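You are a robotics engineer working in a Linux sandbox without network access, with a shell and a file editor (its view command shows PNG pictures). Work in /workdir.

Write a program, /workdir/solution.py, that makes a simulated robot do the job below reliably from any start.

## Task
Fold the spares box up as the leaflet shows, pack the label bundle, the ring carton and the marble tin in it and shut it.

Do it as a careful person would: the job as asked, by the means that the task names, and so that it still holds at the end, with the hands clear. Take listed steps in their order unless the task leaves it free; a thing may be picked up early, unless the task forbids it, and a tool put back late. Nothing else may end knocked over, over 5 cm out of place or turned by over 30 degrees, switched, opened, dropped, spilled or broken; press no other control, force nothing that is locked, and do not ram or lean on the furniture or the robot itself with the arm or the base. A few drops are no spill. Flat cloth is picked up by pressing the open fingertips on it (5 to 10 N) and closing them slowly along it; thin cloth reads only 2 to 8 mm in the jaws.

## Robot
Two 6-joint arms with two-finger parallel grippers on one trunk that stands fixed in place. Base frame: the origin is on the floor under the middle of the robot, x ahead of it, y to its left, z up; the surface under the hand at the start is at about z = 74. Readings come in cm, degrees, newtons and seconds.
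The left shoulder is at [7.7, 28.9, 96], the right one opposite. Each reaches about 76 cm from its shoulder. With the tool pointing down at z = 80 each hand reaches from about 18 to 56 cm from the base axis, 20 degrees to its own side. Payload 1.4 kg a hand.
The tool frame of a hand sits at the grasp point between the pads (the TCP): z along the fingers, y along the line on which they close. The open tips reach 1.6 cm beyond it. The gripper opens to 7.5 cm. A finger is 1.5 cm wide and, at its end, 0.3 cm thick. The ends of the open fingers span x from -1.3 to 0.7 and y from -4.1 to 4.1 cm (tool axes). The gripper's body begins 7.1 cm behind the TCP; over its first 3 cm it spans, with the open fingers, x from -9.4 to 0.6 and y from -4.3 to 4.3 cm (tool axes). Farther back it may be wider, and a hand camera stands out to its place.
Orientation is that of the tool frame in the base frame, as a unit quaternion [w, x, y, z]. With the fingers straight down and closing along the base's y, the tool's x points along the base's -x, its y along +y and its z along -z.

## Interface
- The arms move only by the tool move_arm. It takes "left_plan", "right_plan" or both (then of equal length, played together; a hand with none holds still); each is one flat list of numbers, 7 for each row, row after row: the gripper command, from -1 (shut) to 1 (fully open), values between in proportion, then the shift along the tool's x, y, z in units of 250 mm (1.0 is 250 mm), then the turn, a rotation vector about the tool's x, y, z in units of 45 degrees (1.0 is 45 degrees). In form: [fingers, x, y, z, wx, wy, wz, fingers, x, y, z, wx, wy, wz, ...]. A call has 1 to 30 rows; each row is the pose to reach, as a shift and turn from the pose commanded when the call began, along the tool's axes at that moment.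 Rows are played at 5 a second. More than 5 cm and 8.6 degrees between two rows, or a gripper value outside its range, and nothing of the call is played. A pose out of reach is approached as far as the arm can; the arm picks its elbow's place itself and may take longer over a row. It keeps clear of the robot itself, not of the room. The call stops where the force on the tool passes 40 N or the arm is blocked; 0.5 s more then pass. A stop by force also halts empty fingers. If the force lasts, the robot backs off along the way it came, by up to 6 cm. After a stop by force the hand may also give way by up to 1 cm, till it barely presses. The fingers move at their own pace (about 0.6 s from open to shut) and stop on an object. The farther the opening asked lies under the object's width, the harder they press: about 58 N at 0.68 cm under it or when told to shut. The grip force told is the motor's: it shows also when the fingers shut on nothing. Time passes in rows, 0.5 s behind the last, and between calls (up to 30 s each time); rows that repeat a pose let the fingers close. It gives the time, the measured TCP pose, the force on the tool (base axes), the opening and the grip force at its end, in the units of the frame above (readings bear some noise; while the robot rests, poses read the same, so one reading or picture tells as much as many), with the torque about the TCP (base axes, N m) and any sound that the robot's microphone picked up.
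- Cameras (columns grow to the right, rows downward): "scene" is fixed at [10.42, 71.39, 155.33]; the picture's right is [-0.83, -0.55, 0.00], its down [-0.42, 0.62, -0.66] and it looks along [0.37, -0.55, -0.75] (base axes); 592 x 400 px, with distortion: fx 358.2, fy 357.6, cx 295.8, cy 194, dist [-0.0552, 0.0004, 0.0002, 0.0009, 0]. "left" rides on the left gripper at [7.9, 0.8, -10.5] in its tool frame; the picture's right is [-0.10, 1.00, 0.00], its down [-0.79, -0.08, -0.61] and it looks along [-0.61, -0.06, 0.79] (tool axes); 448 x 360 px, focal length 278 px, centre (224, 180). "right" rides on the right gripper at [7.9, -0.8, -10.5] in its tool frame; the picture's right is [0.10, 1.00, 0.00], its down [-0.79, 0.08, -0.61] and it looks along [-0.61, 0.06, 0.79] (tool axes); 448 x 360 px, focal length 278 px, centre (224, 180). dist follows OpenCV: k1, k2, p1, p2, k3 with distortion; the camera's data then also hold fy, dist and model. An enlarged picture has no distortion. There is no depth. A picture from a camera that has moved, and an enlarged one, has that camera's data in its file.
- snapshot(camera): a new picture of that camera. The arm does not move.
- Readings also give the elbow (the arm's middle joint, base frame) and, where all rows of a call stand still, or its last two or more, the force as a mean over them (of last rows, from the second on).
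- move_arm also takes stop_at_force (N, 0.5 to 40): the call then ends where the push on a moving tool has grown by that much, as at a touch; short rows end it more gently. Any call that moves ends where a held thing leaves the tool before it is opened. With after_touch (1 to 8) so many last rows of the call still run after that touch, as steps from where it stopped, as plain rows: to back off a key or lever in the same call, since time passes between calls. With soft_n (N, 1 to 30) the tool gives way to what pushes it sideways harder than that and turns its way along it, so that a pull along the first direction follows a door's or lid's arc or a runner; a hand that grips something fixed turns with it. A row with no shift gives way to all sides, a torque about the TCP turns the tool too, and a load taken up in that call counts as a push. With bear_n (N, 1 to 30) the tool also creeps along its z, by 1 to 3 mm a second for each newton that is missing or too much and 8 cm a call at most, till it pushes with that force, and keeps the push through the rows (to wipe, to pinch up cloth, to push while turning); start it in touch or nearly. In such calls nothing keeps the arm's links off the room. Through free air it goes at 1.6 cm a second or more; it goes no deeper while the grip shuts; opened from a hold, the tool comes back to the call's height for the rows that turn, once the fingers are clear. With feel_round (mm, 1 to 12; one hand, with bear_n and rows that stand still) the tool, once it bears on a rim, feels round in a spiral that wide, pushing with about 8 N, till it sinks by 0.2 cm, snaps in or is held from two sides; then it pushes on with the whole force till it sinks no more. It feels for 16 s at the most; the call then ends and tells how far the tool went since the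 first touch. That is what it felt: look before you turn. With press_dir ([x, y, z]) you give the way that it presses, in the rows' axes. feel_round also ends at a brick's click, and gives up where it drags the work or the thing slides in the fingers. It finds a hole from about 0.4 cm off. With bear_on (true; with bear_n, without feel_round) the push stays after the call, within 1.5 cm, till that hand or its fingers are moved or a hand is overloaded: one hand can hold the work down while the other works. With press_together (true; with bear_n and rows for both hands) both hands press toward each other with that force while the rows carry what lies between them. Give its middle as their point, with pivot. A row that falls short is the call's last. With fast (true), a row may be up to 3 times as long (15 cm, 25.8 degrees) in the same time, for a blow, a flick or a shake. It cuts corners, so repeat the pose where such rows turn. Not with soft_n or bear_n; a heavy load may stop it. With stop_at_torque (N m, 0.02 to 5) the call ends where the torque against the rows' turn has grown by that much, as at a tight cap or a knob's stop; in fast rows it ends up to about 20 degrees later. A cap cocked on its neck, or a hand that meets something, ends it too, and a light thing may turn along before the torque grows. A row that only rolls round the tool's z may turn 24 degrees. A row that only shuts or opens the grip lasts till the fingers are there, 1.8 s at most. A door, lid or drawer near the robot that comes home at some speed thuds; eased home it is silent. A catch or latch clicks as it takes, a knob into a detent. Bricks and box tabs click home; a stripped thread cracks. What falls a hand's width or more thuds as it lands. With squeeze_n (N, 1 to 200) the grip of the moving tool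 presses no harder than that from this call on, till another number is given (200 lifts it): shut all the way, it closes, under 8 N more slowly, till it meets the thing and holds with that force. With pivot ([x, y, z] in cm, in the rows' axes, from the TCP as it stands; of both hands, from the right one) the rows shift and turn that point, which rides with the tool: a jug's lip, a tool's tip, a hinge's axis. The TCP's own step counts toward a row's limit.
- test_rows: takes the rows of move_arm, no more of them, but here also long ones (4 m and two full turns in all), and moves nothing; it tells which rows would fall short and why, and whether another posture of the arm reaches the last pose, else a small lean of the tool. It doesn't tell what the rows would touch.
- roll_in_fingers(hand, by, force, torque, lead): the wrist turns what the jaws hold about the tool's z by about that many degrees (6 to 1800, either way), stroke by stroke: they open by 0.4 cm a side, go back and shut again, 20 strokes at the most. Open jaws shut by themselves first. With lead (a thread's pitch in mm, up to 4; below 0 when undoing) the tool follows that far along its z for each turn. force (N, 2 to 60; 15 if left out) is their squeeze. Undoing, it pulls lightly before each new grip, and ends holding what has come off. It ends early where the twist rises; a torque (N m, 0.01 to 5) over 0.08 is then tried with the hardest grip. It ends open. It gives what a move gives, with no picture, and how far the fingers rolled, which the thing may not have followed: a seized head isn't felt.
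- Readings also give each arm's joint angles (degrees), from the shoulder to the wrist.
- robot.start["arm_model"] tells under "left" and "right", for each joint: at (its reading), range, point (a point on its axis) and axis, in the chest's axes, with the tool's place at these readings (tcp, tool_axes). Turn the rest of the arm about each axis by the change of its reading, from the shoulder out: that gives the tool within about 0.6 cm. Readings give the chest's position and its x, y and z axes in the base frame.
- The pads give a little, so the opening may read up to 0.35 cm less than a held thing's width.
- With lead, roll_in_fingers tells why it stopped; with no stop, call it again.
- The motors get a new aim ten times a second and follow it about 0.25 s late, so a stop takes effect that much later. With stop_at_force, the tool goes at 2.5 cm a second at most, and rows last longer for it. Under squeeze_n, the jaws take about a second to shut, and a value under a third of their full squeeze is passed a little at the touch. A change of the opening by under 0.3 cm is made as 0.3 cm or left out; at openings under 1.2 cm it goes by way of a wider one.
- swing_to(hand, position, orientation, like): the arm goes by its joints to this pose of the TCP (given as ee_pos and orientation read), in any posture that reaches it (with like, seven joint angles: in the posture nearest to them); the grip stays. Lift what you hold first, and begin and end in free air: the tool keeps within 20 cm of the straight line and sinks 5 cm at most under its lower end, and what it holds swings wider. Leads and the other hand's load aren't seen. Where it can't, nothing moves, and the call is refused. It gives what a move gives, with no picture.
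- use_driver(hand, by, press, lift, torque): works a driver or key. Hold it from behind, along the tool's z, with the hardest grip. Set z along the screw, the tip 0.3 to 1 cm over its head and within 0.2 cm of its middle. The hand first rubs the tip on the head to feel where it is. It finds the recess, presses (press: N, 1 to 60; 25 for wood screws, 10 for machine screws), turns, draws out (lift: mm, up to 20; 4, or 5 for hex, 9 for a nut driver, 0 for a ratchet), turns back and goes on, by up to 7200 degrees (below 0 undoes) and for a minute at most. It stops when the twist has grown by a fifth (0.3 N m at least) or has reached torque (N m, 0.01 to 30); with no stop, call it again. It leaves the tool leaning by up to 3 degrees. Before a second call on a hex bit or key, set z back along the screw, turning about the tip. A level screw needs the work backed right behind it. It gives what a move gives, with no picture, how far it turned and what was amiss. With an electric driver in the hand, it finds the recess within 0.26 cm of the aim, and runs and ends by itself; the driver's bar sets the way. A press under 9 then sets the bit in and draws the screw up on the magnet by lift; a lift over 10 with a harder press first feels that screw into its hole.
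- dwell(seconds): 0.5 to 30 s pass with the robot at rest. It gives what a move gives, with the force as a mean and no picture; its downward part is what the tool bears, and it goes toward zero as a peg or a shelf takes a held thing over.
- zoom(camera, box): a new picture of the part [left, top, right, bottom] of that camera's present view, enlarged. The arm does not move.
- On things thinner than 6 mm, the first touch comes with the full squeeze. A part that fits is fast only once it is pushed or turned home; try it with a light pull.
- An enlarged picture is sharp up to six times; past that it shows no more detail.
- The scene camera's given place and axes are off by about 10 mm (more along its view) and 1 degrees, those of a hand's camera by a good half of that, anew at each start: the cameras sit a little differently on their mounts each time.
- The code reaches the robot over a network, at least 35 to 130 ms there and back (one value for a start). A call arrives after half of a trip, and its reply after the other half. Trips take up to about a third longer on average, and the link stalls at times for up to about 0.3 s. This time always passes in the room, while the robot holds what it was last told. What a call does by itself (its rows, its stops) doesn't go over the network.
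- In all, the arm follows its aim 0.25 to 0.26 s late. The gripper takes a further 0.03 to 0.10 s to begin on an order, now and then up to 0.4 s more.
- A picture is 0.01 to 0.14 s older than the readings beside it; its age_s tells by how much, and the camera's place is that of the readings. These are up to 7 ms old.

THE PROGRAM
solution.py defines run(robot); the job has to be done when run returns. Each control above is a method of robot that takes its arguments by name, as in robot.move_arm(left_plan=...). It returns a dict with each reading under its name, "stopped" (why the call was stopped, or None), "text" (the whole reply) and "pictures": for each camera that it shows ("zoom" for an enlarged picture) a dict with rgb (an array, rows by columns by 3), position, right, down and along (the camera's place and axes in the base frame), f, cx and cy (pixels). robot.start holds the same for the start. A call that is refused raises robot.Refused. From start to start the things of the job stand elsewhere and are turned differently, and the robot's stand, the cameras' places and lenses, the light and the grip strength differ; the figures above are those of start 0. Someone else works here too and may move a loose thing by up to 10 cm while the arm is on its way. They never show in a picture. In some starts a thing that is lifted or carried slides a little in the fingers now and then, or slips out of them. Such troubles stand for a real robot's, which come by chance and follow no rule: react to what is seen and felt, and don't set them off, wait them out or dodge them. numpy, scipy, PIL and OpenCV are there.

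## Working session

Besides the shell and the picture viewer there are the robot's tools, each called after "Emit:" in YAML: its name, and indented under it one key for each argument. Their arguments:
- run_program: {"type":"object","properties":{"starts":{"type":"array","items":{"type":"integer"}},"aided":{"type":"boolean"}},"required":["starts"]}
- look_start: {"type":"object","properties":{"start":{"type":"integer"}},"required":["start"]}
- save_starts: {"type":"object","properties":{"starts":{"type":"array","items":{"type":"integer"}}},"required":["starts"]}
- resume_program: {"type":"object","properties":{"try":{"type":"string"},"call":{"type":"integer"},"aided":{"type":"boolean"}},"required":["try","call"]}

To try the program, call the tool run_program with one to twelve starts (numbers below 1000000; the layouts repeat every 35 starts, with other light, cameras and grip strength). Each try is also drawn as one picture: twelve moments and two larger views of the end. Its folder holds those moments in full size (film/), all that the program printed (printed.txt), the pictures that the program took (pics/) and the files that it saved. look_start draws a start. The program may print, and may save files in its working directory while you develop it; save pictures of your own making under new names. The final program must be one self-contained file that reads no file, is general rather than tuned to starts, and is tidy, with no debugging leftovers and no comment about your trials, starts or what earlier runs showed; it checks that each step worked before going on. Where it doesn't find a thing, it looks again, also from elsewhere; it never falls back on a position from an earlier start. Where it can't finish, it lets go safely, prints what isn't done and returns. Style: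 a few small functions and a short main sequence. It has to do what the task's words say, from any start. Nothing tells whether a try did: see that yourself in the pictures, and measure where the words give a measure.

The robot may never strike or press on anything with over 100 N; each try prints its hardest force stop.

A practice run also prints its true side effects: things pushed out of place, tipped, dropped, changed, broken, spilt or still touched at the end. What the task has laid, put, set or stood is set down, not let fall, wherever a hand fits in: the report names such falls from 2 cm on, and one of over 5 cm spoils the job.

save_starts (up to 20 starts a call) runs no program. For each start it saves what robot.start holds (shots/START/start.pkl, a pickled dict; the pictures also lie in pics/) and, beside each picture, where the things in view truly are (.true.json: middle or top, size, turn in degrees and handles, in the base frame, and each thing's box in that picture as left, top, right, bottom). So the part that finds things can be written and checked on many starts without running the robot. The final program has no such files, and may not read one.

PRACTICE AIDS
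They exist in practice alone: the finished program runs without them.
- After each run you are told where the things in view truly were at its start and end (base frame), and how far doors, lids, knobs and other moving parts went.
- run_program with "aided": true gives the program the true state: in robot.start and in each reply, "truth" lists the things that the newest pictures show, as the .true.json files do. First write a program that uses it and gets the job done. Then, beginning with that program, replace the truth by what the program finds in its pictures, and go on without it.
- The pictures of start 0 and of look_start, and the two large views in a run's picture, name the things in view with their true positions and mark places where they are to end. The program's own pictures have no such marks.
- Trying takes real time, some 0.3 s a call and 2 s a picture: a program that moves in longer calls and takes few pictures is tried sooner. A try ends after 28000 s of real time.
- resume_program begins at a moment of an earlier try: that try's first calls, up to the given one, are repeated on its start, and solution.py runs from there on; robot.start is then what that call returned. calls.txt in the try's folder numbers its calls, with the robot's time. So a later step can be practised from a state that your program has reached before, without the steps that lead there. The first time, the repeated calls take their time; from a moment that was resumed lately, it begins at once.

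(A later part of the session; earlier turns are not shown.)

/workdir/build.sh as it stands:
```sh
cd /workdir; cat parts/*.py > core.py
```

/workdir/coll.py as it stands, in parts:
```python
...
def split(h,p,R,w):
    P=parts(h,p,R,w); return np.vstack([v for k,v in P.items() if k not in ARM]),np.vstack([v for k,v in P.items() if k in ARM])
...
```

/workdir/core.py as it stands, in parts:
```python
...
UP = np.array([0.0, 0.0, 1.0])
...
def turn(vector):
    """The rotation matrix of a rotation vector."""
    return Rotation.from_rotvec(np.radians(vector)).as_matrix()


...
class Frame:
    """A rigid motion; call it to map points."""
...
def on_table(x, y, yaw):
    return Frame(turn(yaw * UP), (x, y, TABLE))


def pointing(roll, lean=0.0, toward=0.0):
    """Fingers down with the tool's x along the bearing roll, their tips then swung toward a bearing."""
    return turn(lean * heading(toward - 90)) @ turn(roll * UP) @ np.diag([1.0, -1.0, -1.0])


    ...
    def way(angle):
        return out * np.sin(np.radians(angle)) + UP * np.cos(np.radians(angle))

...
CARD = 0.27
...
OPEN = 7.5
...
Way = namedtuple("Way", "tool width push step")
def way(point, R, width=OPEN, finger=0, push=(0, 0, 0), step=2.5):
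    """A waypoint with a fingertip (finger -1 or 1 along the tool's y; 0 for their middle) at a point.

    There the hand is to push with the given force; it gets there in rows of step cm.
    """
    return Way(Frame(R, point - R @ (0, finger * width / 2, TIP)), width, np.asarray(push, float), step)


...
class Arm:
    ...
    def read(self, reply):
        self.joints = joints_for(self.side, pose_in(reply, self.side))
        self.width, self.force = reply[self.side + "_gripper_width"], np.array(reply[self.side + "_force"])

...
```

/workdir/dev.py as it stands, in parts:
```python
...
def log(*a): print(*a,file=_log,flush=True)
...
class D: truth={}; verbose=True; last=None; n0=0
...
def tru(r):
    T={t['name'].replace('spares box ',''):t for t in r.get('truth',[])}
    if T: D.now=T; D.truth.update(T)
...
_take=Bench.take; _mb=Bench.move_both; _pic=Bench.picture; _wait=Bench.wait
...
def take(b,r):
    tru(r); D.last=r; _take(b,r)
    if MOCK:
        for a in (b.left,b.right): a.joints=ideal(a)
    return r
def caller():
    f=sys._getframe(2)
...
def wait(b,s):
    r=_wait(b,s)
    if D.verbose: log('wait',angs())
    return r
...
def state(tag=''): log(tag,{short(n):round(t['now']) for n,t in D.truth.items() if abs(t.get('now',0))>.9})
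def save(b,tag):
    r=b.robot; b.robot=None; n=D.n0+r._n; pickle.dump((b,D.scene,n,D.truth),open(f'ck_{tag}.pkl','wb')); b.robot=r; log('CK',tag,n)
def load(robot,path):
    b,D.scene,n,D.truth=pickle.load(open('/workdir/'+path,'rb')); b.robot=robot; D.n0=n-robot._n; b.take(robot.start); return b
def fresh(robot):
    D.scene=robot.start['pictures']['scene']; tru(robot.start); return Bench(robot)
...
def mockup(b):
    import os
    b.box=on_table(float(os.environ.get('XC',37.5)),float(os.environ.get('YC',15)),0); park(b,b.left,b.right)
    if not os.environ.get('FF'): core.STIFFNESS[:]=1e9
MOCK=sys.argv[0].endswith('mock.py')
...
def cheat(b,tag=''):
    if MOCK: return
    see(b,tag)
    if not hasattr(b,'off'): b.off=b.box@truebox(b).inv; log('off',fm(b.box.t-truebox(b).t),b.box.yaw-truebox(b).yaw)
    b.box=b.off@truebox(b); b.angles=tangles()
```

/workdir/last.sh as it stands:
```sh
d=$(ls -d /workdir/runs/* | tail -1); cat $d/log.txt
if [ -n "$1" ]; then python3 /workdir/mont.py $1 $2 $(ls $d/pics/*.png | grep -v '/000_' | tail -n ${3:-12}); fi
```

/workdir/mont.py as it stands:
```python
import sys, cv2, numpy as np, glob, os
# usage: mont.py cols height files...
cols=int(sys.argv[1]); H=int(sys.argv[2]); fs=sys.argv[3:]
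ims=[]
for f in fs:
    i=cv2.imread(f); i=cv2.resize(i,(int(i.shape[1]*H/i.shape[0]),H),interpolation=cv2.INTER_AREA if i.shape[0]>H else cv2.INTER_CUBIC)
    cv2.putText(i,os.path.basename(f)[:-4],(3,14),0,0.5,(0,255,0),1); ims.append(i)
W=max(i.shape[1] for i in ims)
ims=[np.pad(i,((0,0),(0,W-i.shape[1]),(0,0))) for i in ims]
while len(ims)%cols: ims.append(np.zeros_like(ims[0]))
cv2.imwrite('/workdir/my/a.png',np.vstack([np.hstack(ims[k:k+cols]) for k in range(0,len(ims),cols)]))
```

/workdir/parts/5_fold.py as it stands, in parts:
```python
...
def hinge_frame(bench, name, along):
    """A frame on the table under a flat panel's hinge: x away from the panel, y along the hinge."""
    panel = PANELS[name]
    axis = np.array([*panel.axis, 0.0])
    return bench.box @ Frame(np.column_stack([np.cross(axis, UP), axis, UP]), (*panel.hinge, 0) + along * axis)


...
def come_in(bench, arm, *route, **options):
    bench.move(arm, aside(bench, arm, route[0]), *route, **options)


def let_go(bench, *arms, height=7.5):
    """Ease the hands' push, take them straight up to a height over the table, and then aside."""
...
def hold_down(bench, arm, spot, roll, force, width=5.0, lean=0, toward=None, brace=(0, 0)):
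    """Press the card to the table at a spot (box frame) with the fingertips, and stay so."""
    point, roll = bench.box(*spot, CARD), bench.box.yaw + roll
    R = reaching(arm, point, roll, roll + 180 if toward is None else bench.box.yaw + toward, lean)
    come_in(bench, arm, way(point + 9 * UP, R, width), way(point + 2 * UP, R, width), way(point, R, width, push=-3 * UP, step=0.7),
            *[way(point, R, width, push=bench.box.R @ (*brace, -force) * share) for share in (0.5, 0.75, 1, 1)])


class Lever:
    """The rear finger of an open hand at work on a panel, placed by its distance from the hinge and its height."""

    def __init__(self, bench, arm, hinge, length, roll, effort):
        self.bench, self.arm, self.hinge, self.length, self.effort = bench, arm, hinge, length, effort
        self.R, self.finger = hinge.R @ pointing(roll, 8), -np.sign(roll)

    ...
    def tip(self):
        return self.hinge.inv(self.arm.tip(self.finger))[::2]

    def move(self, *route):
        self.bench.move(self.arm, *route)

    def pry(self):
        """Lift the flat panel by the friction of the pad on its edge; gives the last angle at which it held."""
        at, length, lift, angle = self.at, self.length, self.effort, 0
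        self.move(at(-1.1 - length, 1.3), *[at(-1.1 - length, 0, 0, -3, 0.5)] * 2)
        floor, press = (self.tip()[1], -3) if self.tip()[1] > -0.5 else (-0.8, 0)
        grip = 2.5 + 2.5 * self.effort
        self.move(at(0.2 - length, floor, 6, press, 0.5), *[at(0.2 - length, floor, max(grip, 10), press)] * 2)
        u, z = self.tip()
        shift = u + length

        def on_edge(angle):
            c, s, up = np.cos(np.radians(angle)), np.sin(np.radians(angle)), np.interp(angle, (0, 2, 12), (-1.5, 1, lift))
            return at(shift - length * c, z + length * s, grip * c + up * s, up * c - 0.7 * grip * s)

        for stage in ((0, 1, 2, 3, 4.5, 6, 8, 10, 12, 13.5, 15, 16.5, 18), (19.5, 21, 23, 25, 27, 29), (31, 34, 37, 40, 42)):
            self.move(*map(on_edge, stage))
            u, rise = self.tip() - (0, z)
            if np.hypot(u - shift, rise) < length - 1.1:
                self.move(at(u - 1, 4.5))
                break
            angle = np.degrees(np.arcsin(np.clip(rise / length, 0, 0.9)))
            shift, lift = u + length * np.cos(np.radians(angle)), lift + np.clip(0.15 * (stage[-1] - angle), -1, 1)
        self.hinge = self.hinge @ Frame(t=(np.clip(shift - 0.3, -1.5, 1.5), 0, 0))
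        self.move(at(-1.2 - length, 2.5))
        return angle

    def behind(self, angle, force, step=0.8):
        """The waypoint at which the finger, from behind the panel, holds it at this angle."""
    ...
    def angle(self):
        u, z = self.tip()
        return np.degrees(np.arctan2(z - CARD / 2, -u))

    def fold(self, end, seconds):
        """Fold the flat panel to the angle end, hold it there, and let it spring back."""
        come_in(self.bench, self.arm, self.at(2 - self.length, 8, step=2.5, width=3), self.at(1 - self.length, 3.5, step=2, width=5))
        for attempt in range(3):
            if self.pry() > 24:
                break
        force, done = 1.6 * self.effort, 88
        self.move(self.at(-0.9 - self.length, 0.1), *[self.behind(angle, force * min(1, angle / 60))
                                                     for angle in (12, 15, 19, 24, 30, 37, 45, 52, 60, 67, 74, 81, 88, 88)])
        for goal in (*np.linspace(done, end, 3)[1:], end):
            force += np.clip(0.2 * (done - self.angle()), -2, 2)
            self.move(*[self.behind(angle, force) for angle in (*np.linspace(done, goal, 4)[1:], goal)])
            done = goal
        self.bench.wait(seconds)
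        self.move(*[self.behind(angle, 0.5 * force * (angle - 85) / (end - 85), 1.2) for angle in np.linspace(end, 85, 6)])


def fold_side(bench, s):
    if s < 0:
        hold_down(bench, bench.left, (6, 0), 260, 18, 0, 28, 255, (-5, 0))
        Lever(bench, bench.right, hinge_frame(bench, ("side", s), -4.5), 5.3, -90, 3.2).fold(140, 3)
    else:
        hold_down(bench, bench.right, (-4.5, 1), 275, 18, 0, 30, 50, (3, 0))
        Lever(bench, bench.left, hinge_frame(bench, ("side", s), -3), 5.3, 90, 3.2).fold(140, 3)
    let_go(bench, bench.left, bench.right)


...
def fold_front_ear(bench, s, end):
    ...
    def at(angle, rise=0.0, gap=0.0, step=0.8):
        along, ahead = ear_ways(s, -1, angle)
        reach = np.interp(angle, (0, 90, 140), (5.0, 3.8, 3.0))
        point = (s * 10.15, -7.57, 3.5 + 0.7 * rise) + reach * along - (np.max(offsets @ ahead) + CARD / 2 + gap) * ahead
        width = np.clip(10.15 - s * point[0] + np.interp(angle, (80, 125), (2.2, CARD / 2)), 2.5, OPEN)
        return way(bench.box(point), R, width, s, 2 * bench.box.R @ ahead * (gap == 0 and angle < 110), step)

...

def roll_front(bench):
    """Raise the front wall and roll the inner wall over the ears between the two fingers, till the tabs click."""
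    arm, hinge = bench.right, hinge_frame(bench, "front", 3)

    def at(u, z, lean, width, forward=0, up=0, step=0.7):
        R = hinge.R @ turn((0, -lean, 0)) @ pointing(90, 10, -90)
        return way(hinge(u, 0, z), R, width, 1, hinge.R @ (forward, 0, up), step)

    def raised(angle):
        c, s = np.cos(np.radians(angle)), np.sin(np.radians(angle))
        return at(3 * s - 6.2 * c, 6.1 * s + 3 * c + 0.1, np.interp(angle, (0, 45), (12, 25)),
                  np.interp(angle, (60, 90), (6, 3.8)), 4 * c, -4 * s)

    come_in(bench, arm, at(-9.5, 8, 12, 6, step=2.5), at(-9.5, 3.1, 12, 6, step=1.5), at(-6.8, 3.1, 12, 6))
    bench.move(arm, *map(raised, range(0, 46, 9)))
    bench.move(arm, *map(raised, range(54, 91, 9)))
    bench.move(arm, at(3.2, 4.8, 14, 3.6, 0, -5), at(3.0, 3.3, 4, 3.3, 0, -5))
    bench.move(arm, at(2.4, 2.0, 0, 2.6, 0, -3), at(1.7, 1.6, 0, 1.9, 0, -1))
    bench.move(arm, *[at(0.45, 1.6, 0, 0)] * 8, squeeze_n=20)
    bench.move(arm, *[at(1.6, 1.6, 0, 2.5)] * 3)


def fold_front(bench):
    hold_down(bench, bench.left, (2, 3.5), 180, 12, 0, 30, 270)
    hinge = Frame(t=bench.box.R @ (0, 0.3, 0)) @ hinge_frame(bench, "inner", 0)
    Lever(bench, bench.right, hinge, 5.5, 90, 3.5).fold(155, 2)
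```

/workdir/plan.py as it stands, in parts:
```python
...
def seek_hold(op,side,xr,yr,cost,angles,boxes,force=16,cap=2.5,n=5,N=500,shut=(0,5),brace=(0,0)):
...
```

```bash
cd /workdir; python3 - <<'E'
p='parts/5_fold.py'; s=open(p).read()
s=s[:s.index('def roll_front(')]
s+='''def roll_front(bench):
    """Roll the raised front wall over the ears with the inner finger, the outer one backing it, till the tabs click."""
    arm, hinge = bench.right, hinge_frame(bench, "front", 2)

    def at(u, z, lean=20, width=1.5, forward=0, up=0, step=0.8):
        R = hinge.R @ turn((0, -lean, 0)) @ pointing(90, 12, -90)
        return way(hinge(u, 0, z), R, width, 1, hinge.R @ (forward, 0, up), step)

    def raising(angle):
        c, s = np.cos(np.radians(angle)), np.sin(np.radians(angle))
        return at(-11.3 * c - 0.5, 11.3 * s - 1.6, forward=3 * s, up=2 * c)

    def rolling(angle):
        c, s, half = np.cos(np.radians(angle)), np.sin(np.radians(angle)), np.radians(angle / 2)
        u, z = 0.69 * np.sin(half) + 3.6 * s - np.interp(angle, (0, 90), (0.4, 0.14)) * c, 5.47 + 0.69 * np.cos(half) + 3.6 * c + 0.14 * s
        lean, margin = np.interp(angle, (100, 170), (20, 0)), np.interp(angle, (60, 120), (1, 0.2))
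        return at(u, z, lean, max(1.5, (u + margin) / np.cos(np.radians(lean))), 6 * max(c, 0), -6 * s)

    bench.move(arm, Way(Frame(t=4.5 * UP) @ arm.goal.tool, arm.goal.width, np.zeros(3), 1.5), at(-12, 11, step=2), at(-12, 5, step=1.5),
               *map(raising, range(35, 91, 11)))
    for stage in ((10, 20, 30, 40, 50), (60, 70, 80, 90), (100, 110, 120, 130), (140, 150, 160, 170, 170)):
        bench.move(arm, *map(rolling, stage))
    bench.move(arm, *[at(0.35, 1.9, 0, 0)] * 8, squeeze_n=25)
    bench.move(arm, *[at(1.6, 1.9, 0, 2.5)] * 3)


def fold_front(bench):
    hold_down(bench, bench.left, (-2.5, 3), 180, 18, 0, 30, 270, (0, -4))
    Lever(bench, bench.right, hinge_frame(bench, "front", 2), 11.2, 90, 2).fold(88, 0.5)
    roll_front(bench)
    let_go(bench, bench.left, bench.right)
'''
old=s[s.index("        for goal in (*np.linspace(done, end, 3)"):s.index("def fold_side(")]
new='''        for goal in (*np.linspace(done, end, 3)[1:], end) * (end > done):
            force += np.clip(0.2 * (done - self.angle()), -2, 2)
            self.move(*[self.behind(angle, force) for angle in (*np.linspace(done, goal, 4)[1:], goal)])
            done = goal
        self.bench.wait(seconds)
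        self.move(*[self.behind(end * (0.55 + 0.45 * share), 0.5 * force * share, 1.2) for share in np.linspace(1, 0, 6)])


'''
s=s.replace(old,new).replace("(5.0, 3.8, 3.0)","(5.0, 4.2, 4.2)").replace("(2.2, CARD / 2)), 2.5, OPEN)","(2.2, CARD / 2)), 2.0, OPEN)")
open(p,'w').write(s)
p='dev.py'; s=open(p).read()
s=s.replace("    tru(r); D.last=r; _take(b,r)\n","    tru(r); D.last=r; _take(b,r)\n    for l in r['text'].split('\\n'):\n        if any(w in l.lower() for w in ('click','thud','sound','crack','heard')): log('SOUND',l[:150])\n")
s=s.replace("n=D.n0+r._n; pickle.dump","n=D.n0+r._n; pickle.dump").replace("D.n0=n-robot._n;","D.n0=(call or n)-robot._n-1;").replace("def load(robot,path):","def load(robot,path,call=None):")
open(p,'w').write(s)
E
sh build.sh
cat > solution.py <<'E'
import sys; sys.path.insert(0,'/workdir')
from dev import *
@guard
def run(robot):
    if MOCK: b=fresh(robot); mockup(b); D.verbose=False
    else: b=load(robot,'runs/050_start17/ck_ears.pkl',109); D.now=D.truth
    fold_front(b); cheat(b)
    state(); save(b,'front')
E
FF=1 GAP=1.5 python3 mock.py 17;  python3 mock.py 17; cat tmp/log.txt | tail -1
```

```text
start 17 calls 21
start 17 calls 21
CK front 21
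```

Emit:
resume_program:
  try: "runs/050_start17"
  call: 109
  aided: true

```text
start 17: the program ran to its end; ended at 279 s after 21 calls; force stops 0; side effects: none; picture: runs/051_start17/film.png
truly, at the start (base frame, cm): spares box middle [37.7, 15.2, 74.1], turned -9.0 degrees; label bundle middle [38.2, -11.5, 74.9], turned -142.0 degrees; spares box inside top [37.8, 15.3, 74.3], turned -9.0 degrees; ring carton middle [27.7, -28.0, 75.0], turned -120.0 degrees; marble tin middle [27.5, -10.7, 75.0], turned -42.0 degrees; spares box back wall middle [39.4, 25.6, 74.1], turned to 0.0 degrees (shut 90.0, open 0.0); spares box left side middle [25.1, 17.2, 74.1], turned to 0.0 degrees (shut 90.0, open 0.0); spares box front wall middle [36.1, 4.7, 74.1], turned to -0.0 degrees (shut 90.0, open 0.0); spares box left back ear middle [26.7, 27.5, 74.1], turned to 0.0 degrees (shut 90.0, open 0.0); spares box wall top middle [35.6, 1.8, 74.1], turned to -0.0 degrees (shut 90.0, open 0.0); spares box right side middle [50.4, 13.2, 74.1], turned to 0.0 degrees (shut 90.0, open 0.0); spares box left front ear middle [23.4, 6.8, 74.1], turned to -0.0 degrees (shut 90.0, open 0.0); spares box inner wall middle [35.1, -1.1, 74.1], turned to 0.0 degrees (shut 90.0, open 0.0); spares box right back ear middle [52.0, 23.6, 74.1], turned to 0.0 degrees (shut 90.0, open 0.0); spares box right front ear middle [48.7, 2.8, 74.1], turned to -0.0 degrees (shut 90.0, open 0.0); spares box lid middle [40.9, 35.6, 74.1], turned to 0.0 degrees (shut 90.0, open 0.0)
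truly, at the end (base frame, cm): spares box middle [39.1, 14.3, 74.2], turned 2.0 degrees; label bundle middle [38.2, -11.5, 74.9], turned -142.0 degrees; spares box inside top [39.1, 14.4, 74.3], turned 2.0 degrees; ring carton middle [27.7, -28.0, 75.0], turned -120.0 degrees; marble tin middle [27.5, -10.7, 75.0], turned -42.0 degrees; spares box left back ear middle [31.1, 22.1, 77.3], turned to 80.6 degrees (shut 90.0, open 0.0); spares box inner wall middle [39.5, -2.2, 74.3], turned to -0.4 degrees (shut 90.0, open 0.0); spares box wall top middle [39.4, 0.7, 74.3], turned to -0.8 degrees (shut 90.0, open 0.0); spares box left front ear middle [31.4, 5.5, 77.3], turned to 70.2 degrees (shut 90.0, open 0.0); spares box back wall middle [38.8, 24.8, 74.2], turned to 0.0 degrees (shut 90.0, open 0.0); spares box lid middle [38.5, 34.9, 74.2], turned to -0.0 degrees (shut 90.0, open 0.0); spares box front wall middle [39.4, 3.7, 74.2], turned to 1.5 degrees (shut 90.0, open 0.0); spares box left lid wing middle [26.8, 34.9, 74.2], turned to 0.0 degrees (shut 90.0, open 0.0); spares box right back ear middle [46.7, 22.5, 77.3], turned to 80.9 degrees (shut 90.0, open 0.0); spares box right front ear middle [47.3, 6.0, 77.3], turned to 72.0 degrees (shut 90.0, open 0.0); spares box left side middle [28.4, 14.0, 76.8], turned to 79.1 degrees (shut 90.0, open 0.0)
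truly, parts that move: spares box back wall turns from 90 (shut) to 0 (open) degrees: 0 at the start, -0.2 to 0 on the way, 0 at the end; spares box left side turns from 90 (shut) to 0 (open) degrees: 0 at the start, 0 to 91.9 on the way, 79.1 at the end; spares box front wall turns from 90 (shut) to 0 (open) degrees: -0 at the start, -0 to 16.4 on the way, 1.5 at the end; spares box left back ear turns from 90 (shut) to 0 (open) degrees: 0 at the start, -1.1 to 146 on the way, 80.6 at the end; spares box wall top turns from 90 (shut) to 0 (open) degrees: -0 at the start, -0.8 to 13.4 on the way, -0.8 at the end; spares box right side turns from 90 (shut) to 0 (open) degrees: 0 at the start, 0 to 92 on the way, 87.6 at the end; spares box left front ear turns from 90 (shut) to 0 (open) degrees: -0 at the start, -1.1 to 128.1 on the way, 70.2 at the end; spares box inner wall turns from 90 (shut) to 0 (open) degrees: 0 at the start, -0.4 to 12.3 on the way, -0.4 at the end
```

```bash
cd /workdir; ./last.sh 3 400 1; tail -1 $(ls -d runs/* | tail -1)/calls.txt
```

```text
109 come_in l -3.1,3.1,-0.1 e-0.6,0.1,-0.3 F-3,3,22 w0.0 [39.0,14.4 2] lbe=81 ls=79 rbe=82 rfe=72 lfe=70 rs=87
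110 come_in r -2.3,-15.7,3.6 e-0.3,-0.0,-0.3 F1,0,1 w5.0 
111 pry r -2.4,-16.8,0.2 e-0.4,-0.3,-0.4 F-0,1,7 w7.5 
112 pry r -2.6,-15.0,0.3 e-0.6,0.2,0.1 F-2,-12,5 w7.5 
113 pry r -2.4,-14.4,3.7 e-0.4,-0.0,-0.1 F1,-8,-1 w7.5 iw=8 wt=8 fw=10
114 pry r -2.4,-13.4,5.7 e-0.4,0.1,-0.0 F-1,-7,-0 w7.5 iw=12 wt=13 fw=16
115 pry r -1.8,-8.3,8.2 e0.2,3.6,0.4 F-4,-4,-0 w7.5 fw=2 wt=-1 iw=-0
116 pry r -1.5,-9.1,4.7 e0.5,0.2,-0.3 F-5,-4,-0 w7.5 
117 pry r -2.3,-16.4,2.8 e-0.3,-0.1,-0.2 F3,3,-1 w7.5 
118 fold r -2.0,-5.0,10.8 e-0.0,1.7,0.4 F-4,-5,-1 w3.0 
wait [39.0,14.3 2] 
120 fold r -2.2,-11.1,7.4 e-0.2,0.4,-0.2 F4,3,-1 w7.2 [39.1,14.3 2] 
121 roll_fron r -2.0,-7.5,10.1 e-0.0,1.6,0.7 F-3,-3,-0 w1.5 rbe=81
122 roll_fron r -2.6,-6.2,7.0 e-0.6,0.8,-0.8 F-2,-3,1 w4.1 
123 roll_fron r -3.1,-7.9,2.8 e-1.1,-1.7,-2.5 F1,0,1 w4.9 
124 roll_fron r -3.0,-7.8,1.2 e-1.0,-1.5,-2.0 F-3,-5,1 w3.7 
125 roll_fron r -2.3,-7.8,1.6 e-0.3,-0.5,-0.4 F-3,-5,0 w1.6 
126 roll_fron r -1.9,-7.6,2.0 e0.1,-0.0,0.1 F3,3,-1 w0.0 
127 roll_fron r -2.0,-7.5,1.9 e0.0,0.0,0.0 F0,-1,-1 w2.5 
128 let_go l -2.6,13.5,9.2 e0.2,0.3,-0.4 F-3,-0,-1 w0.0 r -2.2,-16.9,9.4 e-0.0,0.0,0.0 F3,3,-0 w2.5 
see  
 {'ls': 79, 'fw': 2, 'lbe': 81, 'rs': 88, 'lfe': 70, 'rbe': 81, 'rfe': 72}
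CK front 129
130 278.5 s zoom
```

```bash
cd /workdir; python3 - <<'E'
p='parts/5_fold.py'; s=open(p).read()
s=s.replace('''    def pry(self):
        """Lift the flat panel by the friction of the pad on its edge; gives the last angle at which it held."""''','''    def pry(self, limit):
        """Lift the flat panel toward an angle by the friction of the pad on its edge; gives the last angle at which it held."""''')
s=s.replace('''        for stage in ((0, 1, 2, 3, 4.5, 6, 8, 10, 12, 13.5, 15, 16.5, 18), (19.5, 21, 23, 25, 27, 29), (31, 34, 37, 40, 42)):
''','''        for stage in np.split(limit * np.linspace(0, 1, 24) ** 1.3, (13, 19)):
''')
s=s.replace('''        self.hinge = self.hinge @ Frame(t=(np.clip(shift - 0.3''','''        else:
            self.bench.wait(1.5)
        self.hinge = self.hinge @ Frame(t=(np.clip(shift - 0.3''')
s=s.replace("def fold(self, end, seconds):","def fold(self, end, seconds, limit=42):").replace("if self.pry() > 24:","if self.pry(limit) > 0.6 * limit:")
s=s.replace("for angle in (12, 15, 19, 24, 30, 37, 45, 52, 60, 67, 74, 81, 88, 88)])","for angle in (6, 9, 12, 15, 19, 24, 30, 37, 45, 52, 60, 67, 74, 81, 88, 88)])")
s=s.replace("11.2, 90, 2).fold(88, 0.5)","11.2, 90, 1.4).fold(88, 0.5, 27)")
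open(p,'w').write(s)
E
sh build.sh
cat > t7.py <<'E'
from plan import *
B=[on_table(38,y,0) for y in (11,15,18)]
A=[{('side',-1):a,('side',1):a,**{('ear',s,e):80 for s in (-1,1) for e in (-1,1)}} for a in (80,90)]
def op(b): Lever(b,b.right,hinge_frame(b,'front',2),11.2,90,1.4).fold(88,.5,27); roll_front(b)
seek_hold(op,'left',(-3,3),(-1,4),lambda x,y,r,w,L:0.02*max(L)+0.3*y,A,B,force=18,N=1500,n=5,brace=(0,-4))
E
python3 t7.py
```

```text
leeway [26, 20, 12] chest [22.6, 22.7, 22.7]
   (2.43, 2.7, [25, 25, 25]) xy,roll,lean,toward,w (-3, -1, 230, 25, 280, 0)
   (2.34, 2.8, [30, 30, 30]) xy,roll,lean,toward,w (-3, -1, 220, 30, 290, 0)
   (2.18, 2.3, [25, 25, 25]) xy,roll,lean,toward,w (-2, -1, 230, 25, 290, 0)
   (2.14, 2.3, [30, 30, 30]) xy,roll,lean,toward,w (-3, -1, 210, 30, 290, 0)
   (2.13, 2.7, [25, 25, 25]) xy,roll,lean,toward,w (-3, 0, 220, 25, 290, 0)
```

```bash
cd /workdir; sed -i 's/hold_down(bench, bench.left, (-2.5, 3), 180, 18, 0, 30, 270, (0, -4))/hold_down(bench, bench.left, (-2.5, 0.5), 230, 16, 0, 25, 285, (0, -3))/' parts/5_fold.py; sh build.sh; FF=1 GAP=1.5 python3 mock.py 17;  python3 mock.py 17
```

```text
start 17 calls 22
start 17 calls 22
```

Emit:
resume_program:
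  try: "runs/050_start17"
  call: 109
  aided: true

```text
start 17: the program ran to its end; ended at 280 s after 21 calls; force stops 0; side effects: none; picture: runs/052_start17/film.png
truly, at the start (base frame, cm): spares box middle [37.7, 15.2, 74.1], turned -9.0 degrees; label bundle middle [38.2, -11.5, 74.9], turned -142.0 degrees; spares box inside top [37.8, 15.3, 74.3], turned -9.0 degrees; ring carton middle [27.7, -28.0, 75.0], turned -120.0 degrees; marble tin middle [27.5, -10.7, 75.0], turned -42.0 degrees; spares box back wall middle [39.4, 25.6, 74.1], turned to 0.0 degrees (shut 90.0, open 0.0); spares box left side middle [25.1, 17.2, 74.1], turned to 0.0 degrees (shut 90.0, open 0.0); spares box front wall middle [36.1, 4.7, 74.1], turned to -0.0 degrees (shut 90.0, open 0.0); spares box left back ear middle [26.7, 27.5, 74.1], turned to 0.0 degrees (shut 90.0, open 0.0); spares box wall top middle [35.6, 1.8, 74.1], turned to -0.0 degrees (shut 90.0, open 0.0); spares box right side middle [50.4, 13.2, 74.1], turned to 0.0 degrees (shut 90.0, open 0.0); spares box left front ear middle [23.4, 6.8, 74.1], turned to -0.0 degrees (shut 90.0, open 0.0); spares box inner wall middle [35.1, -1.1, 74.1], turned to 0.0 degrees (shut 90.0, open 0.0); spares box right back ear middle [52.0, 23.6, 74.1], turned to 0.0 degrees (shut 90.0, open 0.0); spares box right front ear middle [48.7, 2.8, 74.1], turned to -0.0 degrees (shut 90.0, open 0.0); spares box lid middle [40.9, 35.6, 74.1], turned to 0.0 degrees (shut 90.0, open 0.0)
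truly, at the end (base frame, cm): spares box middle [38.3, 14.3, 74.2], turned 1.0 degrees; label bundle middle [38.2, -11.5, 74.9], turned -142.0 degrees; spares box inside top [38.3, 14.5, 74.3], turned 1.0 degrees; ring carton middle [27.7, -28.0, 75.0], turned -120.0 degrees; marble tin middle [27.5, -10.7, 75.0], turned -42.0 degrees; spares box left back ear middle [30.3, 22.1, 77.3], turned to 80.6 degrees (shut 90.0, open 0.0); spares box inner wall middle [38.7, -2.2, 74.2], turned to -0.2 degrees (shut 90.0, open 0.0); spares box wall top middle [38.6, 0.7, 74.2], turned to -0.5 degrees (shut 90.0, open 0.0); spares box back wall middle [38.0, 24.9, 74.2], turned to 0.0 degrees (shut 90.0, open 0.0); spares box left front ear middle [30.6, 5.5, 77.3], turned to 70.2 degrees (shut 90.0, open 0.0); spares box front wall middle [38.6, 3.7, 74.2], turned to 0.5 degrees (shut 90.0, open 0.0); spares box lid middle [37.8, 34.9, 74.2], turned to -0.0 degrees (shut 90.0, open 0.0); spares box right back ear middle [45.9, 22.4, 77.3], turned to 82.6 degrees (shut 90.0, open 0.0); spares box left lid wing middle [26.0, 34.9, 74.2], turned to 0.0 degrees (shut 90.0, open 0.0); spares box right front ear middle [46.5, 6.0, 77.3], turned to 72.0 degrees (shut 90.0, open 0.0); spares box left side middle [27.6, 14.0, 76.8], turned to 79.2 degrees (shut 90.0, open 0.0)
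truly, parts that move: spares box back wall turns from 90 (shut) to 0 (open) degrees: 0 at the start, 0 to 0 on the way, 0 at the end; spares box left side turns from 90 (shut) to 0 (open) degrees: 0 at the start, 0 to 79.2 on the way, 79.2 at the end; spares box front wall turns from 90 (shut) to 0 (open) degrees: -0 at the start, -0 to 11.1 on the way, 0.5 at the end; spares box left back ear turns from 90 (shut) to 0 (open) degrees: 0 at the start, 0 to 80.6 on the way, 80.6 at the end; spares box wall top turns from 90 (shut) to 0 (open) degrees: -0 at the start, -0.5 to 8 on the way, -0.5 at the end; spares box right side turns from 90 (shut) to 0 (open) degrees: 0 at the start, 0 to 78.4 on the way, 78.4 at the end; spares box left front ear turns from 90 (shut) to 0 (open) degrees: -0 at the start, -0 to 70.2 on the way, 70.2 at the end; spares box inner wall turns from 90 (shut) to 0 (open) degrees: 0 at the start, -0.2 to 7.1 on the way, -0.2 at the end
```

```bash
cd /workdir; ./last.sh 3 400 1; tail -1 $(ls -d runs/* | tail -1)/calls.txt
```

```text
109 come_in l -3.4,0.9,0.1 e-0.9,0.4,-0.1 F-2,5,24 w0.0 [38.2,14.5 2] ls=79 lbe=81 lfe=70 rfe=72 rbe=83 rs=78
110 come_in r -2.2,-15.7,3.4 e-0.2,-0.0,-0.4 F0,0,1 w5.0 [38.2,14.4 2] 
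111 pry r -2.3,-16.8,0.1 e-0.3,-0.3,-0.4 F-0,-1,7 w7.5 
112 pry r -2.5,-14.9,0.3 e-0.5,0.3,0.1 F-3,-11,5 w7.5 
113 pry r -2.4,-14.8,2.5 e-0.4,-0.1,0.0 F-2,-6,-2 w7.5 iw=4 wt=5 fw=7
114 pry r -2.3,-14.4,3.9 e-0.3,-0.0,-0.2 F0,-5,-2 w7.5 iw=7 wt=8 fw=11
115 pry r -1.9,-10.9,6.3 e0.1,2.9,1.0 F0,-0,-2 w7.5 [38.3,14.4 2] fw=0 wt=-0 iw=-0
116 pry r -2.0,-12.0,4.8 e-0.0,-0.2,-0.3 F-4,-4,0 w7.5 
117 pry r -2.1,-16.6,2.9 e-0.1,-0.1,-0.1 F3,4,-0 w7.5 
118 fold r -2.1,-5.7,10.6 e-0.1,1.1,0.2 F-5,-5,-2 w2.9 
wait 
120 fold r -2.3,-11.3,7.4 e-0.3,0.4,-0.3 F5,4,-1 w7.1 
121 roll_fron r -1.8,-7.4,10.1 e0.2,1.7,0.7 F-4,-3,0 w1.5 [38.3,14.3 2] 
122 roll_fron r -2.7,-6.0,7.0 e-0.7,0.9,-0.8 F-2,-3,1 w4.2 
123 roll_fron r -3.0,-7.7,3.0 e-1.0,-1.6,-2.2 F-0,1,2 w5.0 
124 roll_fron r -3.0,-7.9,1.3 e-1.0,-1.6,-1.9 F-3,-3,1 w3.6 
125 roll_fron r -2.3,-7.7,1.4 e-0.3,-0.4,-0.6 F-2,-5,1 w1.6 
126 roll_fron r -2.0,-7.8,1.7 e-0.0,-0.2,-0.2 F4,4,-2 w0.0 [38.3,14.3 1] 
127 roll_fron r -2.2,-7.8,1.8 e-0.2,-0.2,-0.1 F-1,-2,-1 w2.5 
128 let_go l -3.2,13.3,9.4 e-0.1,-0.1,-0.2 F-3,-1,-0 w0.0 r -2.3,-17.0,9.3 e0.1,-0.1,-0.1 F3,3,-0 w2.5 
see  
 {'ls': 79, 'lbe': 81, 'rs': 78, 'lfe': 70, 'rbe': 83, 'rfe': 72}
CK front 129
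130 280.2 s zoom
```

```bash
cd /workdir; python3 - <<'E'
p='parts/5_fold.py'; s=open(p).read()
s=s.replace('''    def pry(self, limit):
        """Lift the flat panel toward an angle by''','''    def pry(self):
        """Lift the flat panel by''').replace("np.split(limit * np","np.split(42 * np")
old=s[s.index("    def fold(self, end, seconds"):s.index("        force, done = 1.6")]
new='''    def loosen(self):
        """Pry the flat panel up till its edge stays off the table."""
        come_in(self.bench, self.arm, self.at(2 - self.length, 8, step=2.5, width=3), self.at(1 - self.length, 3.5, step=2, width=5))
        for attempt in range(3):
            if self.pry() > 24:
                break
        return self

    def fold(self, end, seconds):
        """Fold the loosened panel to the angle end, hold it there, and let it spring back."""
'''
s=s.replace(old,new).replace("3.2).fold(140, 3)","3.2).loosen().fold(146, 3)")
s=s.replace('''    Lever(bench, bench.right, hinge_frame(bench, "front", 2), 11.2, 90, 1.4).fold(88, 0.5, 27)''','''    Lever(bench, bench.right, Frame(t=bench.box.R @ (0, 0.3, 0)) @ hinge_frame(bench, "inner", 2), 5.5, 90, 4).loosen()
    Lever(bench, bench.right, hinge_frame(bench, "front", 2), 11.1, 90, 2).fold(88, 0.5)''')
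open(p,'w').write(s)
E
sh build.sh; FF=1 GAP=1.5 python3 mock.py 17;  python3 mock.py 17
```

```text
start 17 calls 22
start 17 calls 22
```

Emit:
resume_program:
  try: "runs/050_start17"
  call: 109
  aided: true

```text
start 17: the program ran to its end; ended at 280 s after 21 calls; force stops 0; side effects: none; picture: runs/053_start17/film.png
truly, at the start (base frame, cm): spares box middle [37.7, 15.2, 74.1], turned -9.0 degrees; label bundle middle [38.2, -11.5, 74.9], turned -142.0 degrees; spares box inside top [37.8, 15.3, 74.3], turned -9.0 degrees; ring carton middle [27.7, -28.0, 75.0], turned -120.0 degrees; marble tin middle [27.5, -10.7, 75.0], turned -42.0 degrees; spares box back wall middle [39.4, 25.6, 74.1], turned to 0.0 degrees (shut 90.0, open 0.0); spares box left side middle [25.1, 17.2, 74.1], turned to 0.0 degrees (shut 90.0, open 0.0); spares box front wall middle [36.1, 4.7, 74.1], turned to -0.0 degrees (shut 90.0, open 0.0); spares box left back ear middle [26.7, 27.5, 74.1], turned to 0.0 degrees (shut 90.0, open 0.0); spares box wall top middle [35.6, 1.8, 74.1], turned to -0.0 degrees (shut 90.0, open 0.0); spares box right side middle [50.4, 13.2, 74.1], turned to 0.0 degrees (shut 90.0, open 0.0); spares box left front ear middle [23.4, 6.8, 74.1], turned to -0.0 degrees (shut 90.0, open 0.0); spares box inner wall middle [35.1, -1.1, 74.1], turned to 0.0 degrees (shut 90.0, open 0.0); spares box right back ear middle [52.0, 23.6, 74.1], turned to 0.0 degrees (shut 90.0, open 0.0); spares box right front ear middle [48.7, 2.8, 74.1], turned to -0.0 degrees (shut 90.0, open 0.0); spares box lid middle [40.9, 35.6, 74.1], turned to 0.0 degrees (shut 90.0, open 0.0)
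truly, at the end (base frame, cm): spares box middle [38.3, 14.3, 74.2], turned 1.0 degrees; label bundle middle [38.2, -11.5, 74.9], turned -142.0 degrees; spares box inside top [38.3, 14.5, 74.3], turned 1.0 degrees; ring carton middle [27.7, -28.0, 75.0], turned -120.0 degrees; marble tin middle [27.5, -10.7, 75.0], turned -42.0 degrees; spares box left back ear middle [30.3, 22.2, 77.3], turned to 80.6 degrees (shut 90.0, open 0.0); spares box inner wall middle [38.7, -2.2, 74.2], turned to 0.5 degrees (shut 90.0, open 0.0); spares box wall top middle [38.6, 0.8, 74.2], turned to 0.3 degrees (shut 90.0, open 0.0); spares box back wall middle [38.0, 24.9, 74.2], turned to 0.0 degrees (shut 90.0, open 0.0); spares box left front ear middle [30.6, 5.5, 77.3], turned to 70.2 degrees (shut 90.0, open 0.0); spares box front wall middle [38.6, 3.7, 74.1], turned to -0.0 degrees (shut 90.0, open 0.0); spares box lid middle [37.8, 34.9, 74.1], turned to -0.0 degrees (shut 90.0, open 0.0); spares box right back ear middle [45.9, 22.5, 77.3], turned to 82.6 degrees (shut 90.0, open 0.0); spares box left lid wing middle [26.0, 35.0, 74.2], turned to 0.0 degrees (shut 90.0, open 0.0); spares box right front ear middle [46.5, 6.0, 77.3], turned to 72.0 degrees (shut 90.0, open 0.0); spares box left side middle [27.6, 14.0, 76.8], turned to 79.2 degrees (shut 90.0, open 0.0)
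truly, parts that move: spares box back wall turns from 90 (shut) to 0 (open) degrees: 0 at the start, 0 to 0 on the way, 0 at the end; spares box left side turns from 90 (shut) to 0 (open) degrees: 0 at the start, 0 to 79.2 on the way, 79.2 at the end; spares box front wall turns from 90 (shut) to 0 (open) degrees: -0 at the start, -0 to 6.6 on the way, -0 at the end; spares box left back ear turns from 90 (shut) to 0 (open) degrees: 0 at the start, 0 to 80.6 on the way, 80.6 at the end; spares box wall top turns from 90 (shut) to 0 (open) degrees: -0 at the start, -0 to 12.3 on the way, 0.3 at the end; spares box right side turns from 90 (shut) to 0 (open) degrees: 0 at the start, 0 to 78.4 on the way, 78.4 at the end; spares box left front ear turns from 90 (shut) to 0 (open) degrees: -0 at the start, -0 to 70.2 on the way, 70.2 at the end; spares box inner wall turns from 90 (shut) to 0 (open) degrees: 0 at the start, 0 to 11.6 on the way, 0.5 at the end
```

```bash
cd /workdir; ./last.sh 3 400 1; tail -1 $(ls -d runs/* | tail -1)/calls.txt
```

```text
109 come_in l -3.4,0.9,0.1 e-0.9,0.4,-0.1 F-2,5,24 w0.0 [38.2,14.5 2] ls=79 lbe=81 lfe=70 rfe=72 rbe=83 rs=78
110 come_in r -2.2,-15.7,3.5 e-0.2,-0.1,-0.4 F1,0,1 w5.0 [38.2,14.4 2] 
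111 pry r -2.3,-16.8,0.1 e-0.3,-0.3,-0.4 F2,1,8 w7.5 
112 pry r -2.5,-14.8,0.3 e-0.5,0.4,0.1 F-4,-14,5 w7.5 
113 pry r -2.4,-14.5,2.5 e-0.4,0.1,0.6 F-2,-13,-0 w7.5 iw=7 wt=8 fw=4
114 pry r -2.4,-14.3,3.2 e-0.4,-0.1,0.1 F1,-13,0 w7.5 iw=10 wt=10 fw=5
115 pry r -2.4,-14.1,3.7 e-0.4,-0.4,-0.2 F-0,-12,0 w7.5 iw=12 wt=12 fw=6
wait 
117 pry r -1.9,-16.8,2.9 e0.1,0.1,-0.1 F3,3,-0 w7.5 [38.3,14.4 2] iw=0 wt=0 fw=0
118 fold r -2.0,-5.2,10.7 e-0.0,1.7,0.4 F-5,-5,-2 w2.9 
wait 
120 fold r -2.2,-11.3,7.4 e-0.2,0.4,-0.2 F5,4,-1 w7.1 
121 roll_fron r -2.2,-7.6,10.1 e-0.2,1.5,0.6 F-4,-3,0 w1.5 
122 roll_fron r -2.5,-6.1,7.2 e-0.5,0.9,-0.6 F-1,-1,1 w4.1 
123 roll_fron r -3.2,-8.0,2.8 e-1.2,-1.8,-2.5 F1,0,2 w4.9 [38.3,14.3 2] 
124 roll_fron r -3.0,-7.8,1.3 e-1.0,-1.5,-1.9 F-3,-3,1 w3.8 
125 roll_fron r -2.3,-7.9,1.5 e-0.3,-0.6,-0.5 F-3,-5,1 w1.7 
126 roll_fron r -1.9,-7.6,2.0 e0.1,-0.1,0.1 F2,3,-1 w0.0 [38.3,14.3 1] 
127 roll_fron r -2.1,-7.6,1.9 e-0.1,-0.0,-0.0 F-2,-3,1 w2.5 
128 let_go l -3.0,13.6,9.2 e0.1,0.2,-0.3 F-3,-1,-0 w0.0 r -2.4,-16.9,9.4 e-0.0,0.1,-0.0 F3,3,-1 w2.5 
see  
 {'ls': 79, 'lbe': 81, 'rs': 78, 'lfe': 70, 'rbe': 83, 'rfe': 72}
CK front 129
130 279.7 s zoom
```

```bash
cd /workdir; python3 - <<'E'
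p='parts/5_fold.py'; s=open(p).read()
s=s.replace('''    def pry(self):
        """Lift the flat panel by''','''    def pry(self, limit):
        """Lift the flat panel toward an angle by''').replace("np.split(42 * np.linspace(0, 1, 24) ** 1.3, (13, 19))","np.split(limit * np.linspace(0, 1, 27) ** 1.3, (12, 18, 23))")
s=s.replace("def loosen(self):","def loosen(self, limit):").replace("if self.pry() > 24:","if self.pry(limit) > 0.6 * limit:").replace("3.2).loosen()","3.2).loosen(42)").replace("4).loosen()","4).loosen(62)")
s=s.replace("        self.move(at(-1.2 - length, 2.5))\n","        self.move(at(-1.2 - length, 0.6 * self.tip()[1]))\n")
open(p,'w').write(s)
E
sh build.sh; FF=1 GAP=1.5 python3 mock.py 17;  python3 mock.py 17
```

```text
start 17 calls 23
start 17 calls 23
```

Emit:
resume_program:
  try: "runs/050_start17"
  call: 109
  aided: true

```text
start 17: the program ran to its end; ended at 282 s after 22 calls; force stops 0; side effects: none; picture: runs/054_start17/film.png
truly, at the start (base frame, cm): spares box middle [37.7, 15.2, 74.1], turned -9.0 degrees; label bundle middle [38.2, -11.5, 74.9], turned -142.0 degrees; spares box inside top [37.8, 15.3, 74.3], turned -9.0 degrees; ring carton middle [27.7, -28.0, 75.0], turned -120.0 degrees; marble tin middle [27.5, -10.7, 75.0], turned -42.0 degrees; spares box back wall middle [39.4, 25.6, 74.1], turned to 0.0 degrees (shut 90.0, open 0.0); spares box left side middle [25.1, 17.2, 74.1], turned to 0.0 degrees (shut 90.0, open 0.0); spares box front wall middle [36.1, 4.7, 74.1], turned to -0.0 degrees (shut 90.0, open 0.0); spares box left back ear middle [26.7, 27.5, 74.1], turned to 0.0 degrees (shut 90.0, open 0.0); spares box wall top middle [35.6, 1.8, 74.1], turned to -0.0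 degrees (shut 90.0, open 0.0); spares box right side middle [50.4, 13.2, 74.1], turned to 0.0 degrees (shut 90.0, open 0.0); spares box left front ear middle [23.4, 6.8, 74.1], turned to -0.0 degrees (shut 90.0, open 0.0); spares box inner wall middle [35.1, -1.1, 74.1], turned to 0.0 degrees (shut 90.0, open 0.0); spares box right back ear middle [52.0, 23.6, 74.1], turned to 0.0 degrees (shut 90.0, open 0.0); spares box right front ear middle [48.7, 2.8, 74.1], turned to -0.0 degrees (shut 90.0, open 0.0); spares box lid middle [40.9, 35.6, 74.1], turned to 0.0 degrees (shut 90.0, open 0.0)
truly, at the end (base frame, cm): spares box middle [38.3, 14.3, 74.2], turned 1.0 degrees; label bundle middle [38.2, -11.5, 74.9], turned -142.0 degrees; spares box inside top [38.3, 14.5, 74.3], turned 1.0 degrees; ring carton middle [27.7, -28.0, 75.0], turned -120.0 degrees; marble tin middle [27.5, -10.7, 75.0], turned -42.0 degrees; spares box left back ear middle [30.3, 22.2, 77.3], turned to 80.6 degrees (shut 90.0, open 0.0); spares box inner wall middle [38.7, -2.2, 74.2], turned to 0.4 degrees (shut 90.0, open 0.0); spares box wall top middle [38.6, 0.8, 74.2], turned to 0.2 degrees (shut 90.0, open 0.0); spares box back wall middle [38.0, 24.9, 74.2], turned to 0.0 degrees (shut 90.0, open 0.0); spares box left front ear middle [30.6, 5.5, 77.3], turned to 70.2 degrees (shut 90.0, open 0.0); spares box front wall middle [38.6, 3.7, 74.2], turned to 0.0 degrees (shut 90.0, open 0.0); spares box lid middle [37.8, 34.9, 74.2], turned to -0.0 degrees (shut 90.0, open 0.0); spares box right back ear middle [45.9, 22.5, 77.3], turned to 82.6 degrees (shut 90.0, open 0.0); spares box left lid wing middle [26.0, 35.0, 74.2], turned to 0.0 degrees (shut 90.0, open 0.0); spares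 box right front ear middle [46.5, 6.0, 77.3], turned to 72.0 degrees (shut 90.0, open 0.0); spares box left side middle [27.6, 14.0, 76.8], turned to 79.2 degrees (shut 90.0, open 0.0)
truly, parts that move: spares box back wall turns from 90 (shut) to 0 (open) degrees: 0 at the start, 0 to 0 on the way, 0 at the end; spares box left side turns from 90 (shut) to 0 (open) degrees: 0 at the start, 0 to 79.2 on the way, 79.2 at the end; spares box front wall turns from 90 (shut) to 0 (open) degrees: -0 at the start, -0 to 8.7 on the way, 0 at the end; spares box left back ear turns from 90 (shut) to 0 (open) degrees: 0 at the start, 0 to 80.6 on the way, 80.6 at the end; spares box wall top turns from 90 (shut) to 0 (open) degrees: -0 at the start, -0 to 14.4 on the way, 0.2 at the end; spares box right side turns from 90 (shut) to 0 (open) degrees: 0 at the start, 0 to 78.4 on the way, 78.4 at the end; spares box left front ear turns from 90 (shut) to 0 (open) degrees: -0 at the start, -0 to 70.2 on the way, 70.2 at the end; spares box inner wall turns from 90 (shut) to 0 (open) degrees: 0 at the start, 0 to 13.6 on the way, 0.4 at the end
```

```bash
cd /workdir; ./last.sh 3 400 1; tail -1 $(ls -d runs/* | tail -1)/calls.txt
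```

```text
109 come_in l -3.4,0.9,0.1 e-0.9,0.4,-0.1 F-2,5,24 w0.0 [38.2,14.5 2] ls=79 lbe=81 lfe=70 rfe=72 rbe=83 rs=78
110 come_in r -2.2,-15.6,3.5 e-0.2,0.0,-0.3 F1,0,1 w5.0 [38.2,14.4 2] 
111 pry r -2.3,-16.8,0.1 e-0.3,-0.3,-0.4 F1,-0,8 w7.5 
112 pry r -2.5,-14.8,0.3 e-0.5,0.4,0.1 F-4,-13,6 w7.5 
113 pry r -2.4,-14.5,2.7 e-0.4,0.0,0.5 F-2,-13,-0 w7.5 iw=8 wt=8 fw=4
114 pry r -2.4,-14.2,3.4 e-0.4,-0.2,-0.1 F1,-12,0 w7.5 iw=11 wt=11 fw=5
115 pry r -2.4,-13.8,4.4 e-0.4,-0.5,-0.1 F-3,-13,2 w7.5 iw=14 wt=14 fw=9
116 pry r -2.4,-14.0,3.8 e-0.4,-1.2,-1.3 F-3,-12,3 w7.5 wt=13 fw=7
wait 
118 pry r -2.2,-16.8,2.5 e-0.2,0.2,-0.1 F3,2,-2 w7.5 [38.3,14.4 2] iw=0 wt=0 fw=0
119 fold r -2.0,-5.1,10.6 e-0.0,1.8,0.3 F-4,-4,-1 w2.9 
wait 
121 fold r -2.3,-11.1,7.4 e-0.3,0.5,-0.1 F5,4,-1 w7.1 
122 roll_fron r -2.0,-7.6,10.0 e0.0,1.5,0.6 F-4,-4,0 w1.5 
123 roll_fron r -2.8,-6.3,6.7 e-0.8,0.7,-1.1 F-3,-3,1 w4.1 
124 roll_fron r -3.2,-8.0,2.8 e-1.2,-1.8,-2.4 F-0,-0,2 w5.0 [38.3,14.3 2] 
125 roll_fron r -3.0,-7.9,1.3 e-1.0,-1.7,-1.9 F-2,-4,0 w3.6 
126 roll_fron r -2.2,-7.8,1.6 e-0.2,-0.5,-0.5 F-3,-4,0 w1.6 [38.3,14.3 1] 
127 roll_fron r -2.0,-7.6,1.7 e-0.0,-0.1,-0.2 F3,4,-0 w0.0 
128 roll_fron r -2.1,-7.6,1.7 e-0.1,-0.1,-0.2 F2,1,-2 w2.5 
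129 let_go l -2.7,13.6,9.4 e0.4,0.2,-0.2 F-2,-1,0 w0.0 r -2.7,-17.2,9.3 e-0.4,-0.2,-0.1 F3,2,-0 w2.5 
see  
 {'ls': 79, 'lbe': 81, 'rs': 78, 'lfe': 70, 'rbe': 83, 'rfe': 72}
CK front 130
131 282.1 s zoom
```

```bash
cd /workdir; python3 - <<'E'
p='parts/5_fold.py'; s=open(p).read()
s=s.replace('''    def pry(self, limit):
        """Lift the flat panel toward an angle by''','''    def pry(self):
        """Lift the flat panel by''').replace("np.split(limit * np.linspace(0, 1, 27) ** 1.3, (12, 18, 23))","np.split(42 * np.linspace(0, 1, 24) ** 1.3, (13, 19))")
s=s.replace("def loosen(self, limit):","def loosen(self):").replace("if self.pry(limit) > 0.6 * limit:","if self.pry() > 24:").replace("3.2).loosen(42)","5.3, 10.5).loosen()")
s=s.replace("hinge, length, roll, effort):","hinge, length, roll, effort, grip):").replace("self.effort = bench, arm, hinge, length, effort","self.effort, self.grip = bench, arm, hinge, length, effort, grip")
s=s.replace("at, length, lift, angle = self.at, self.length, self.effort, 0","at, length, grip, lift, angle = self.at, self.length, self.grip, 0.6 * self.effort, 0").replace("        grip = 2.5 + 2.5 * self.effort\n","")
s=s.replace("force, done = 1.6 * self.effort, 88","force, done = self.effort, 88")
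i=s.index('    Lever(bench, bench.right, Frame(t=bench.box.R @ (0, 0.3, 0))'); j=s.index('    roll_front(bench)\n')
s=s[:i]+'    Lever(bench, bench.right, hinge_frame(bench, "front", 2), 11.2, 90, 3.4, 12.5).loosen().fold(88, 0.5)\n'+s[j:]
s=s.replace("6 * max(c, 0), -6 * s)","9 * max(c, 0), -9 * s)").replace("forward=3 * s, up=2 * c)","forward=3.5 * s, up=2 * c)")
open(p,'w').write(s)
E
sh build.sh; FF=1 GAP=1.5 python3 mock.py 17;  python3 mock.py 17
```

```text
start 17 calls 23
start 17 calls 23
```

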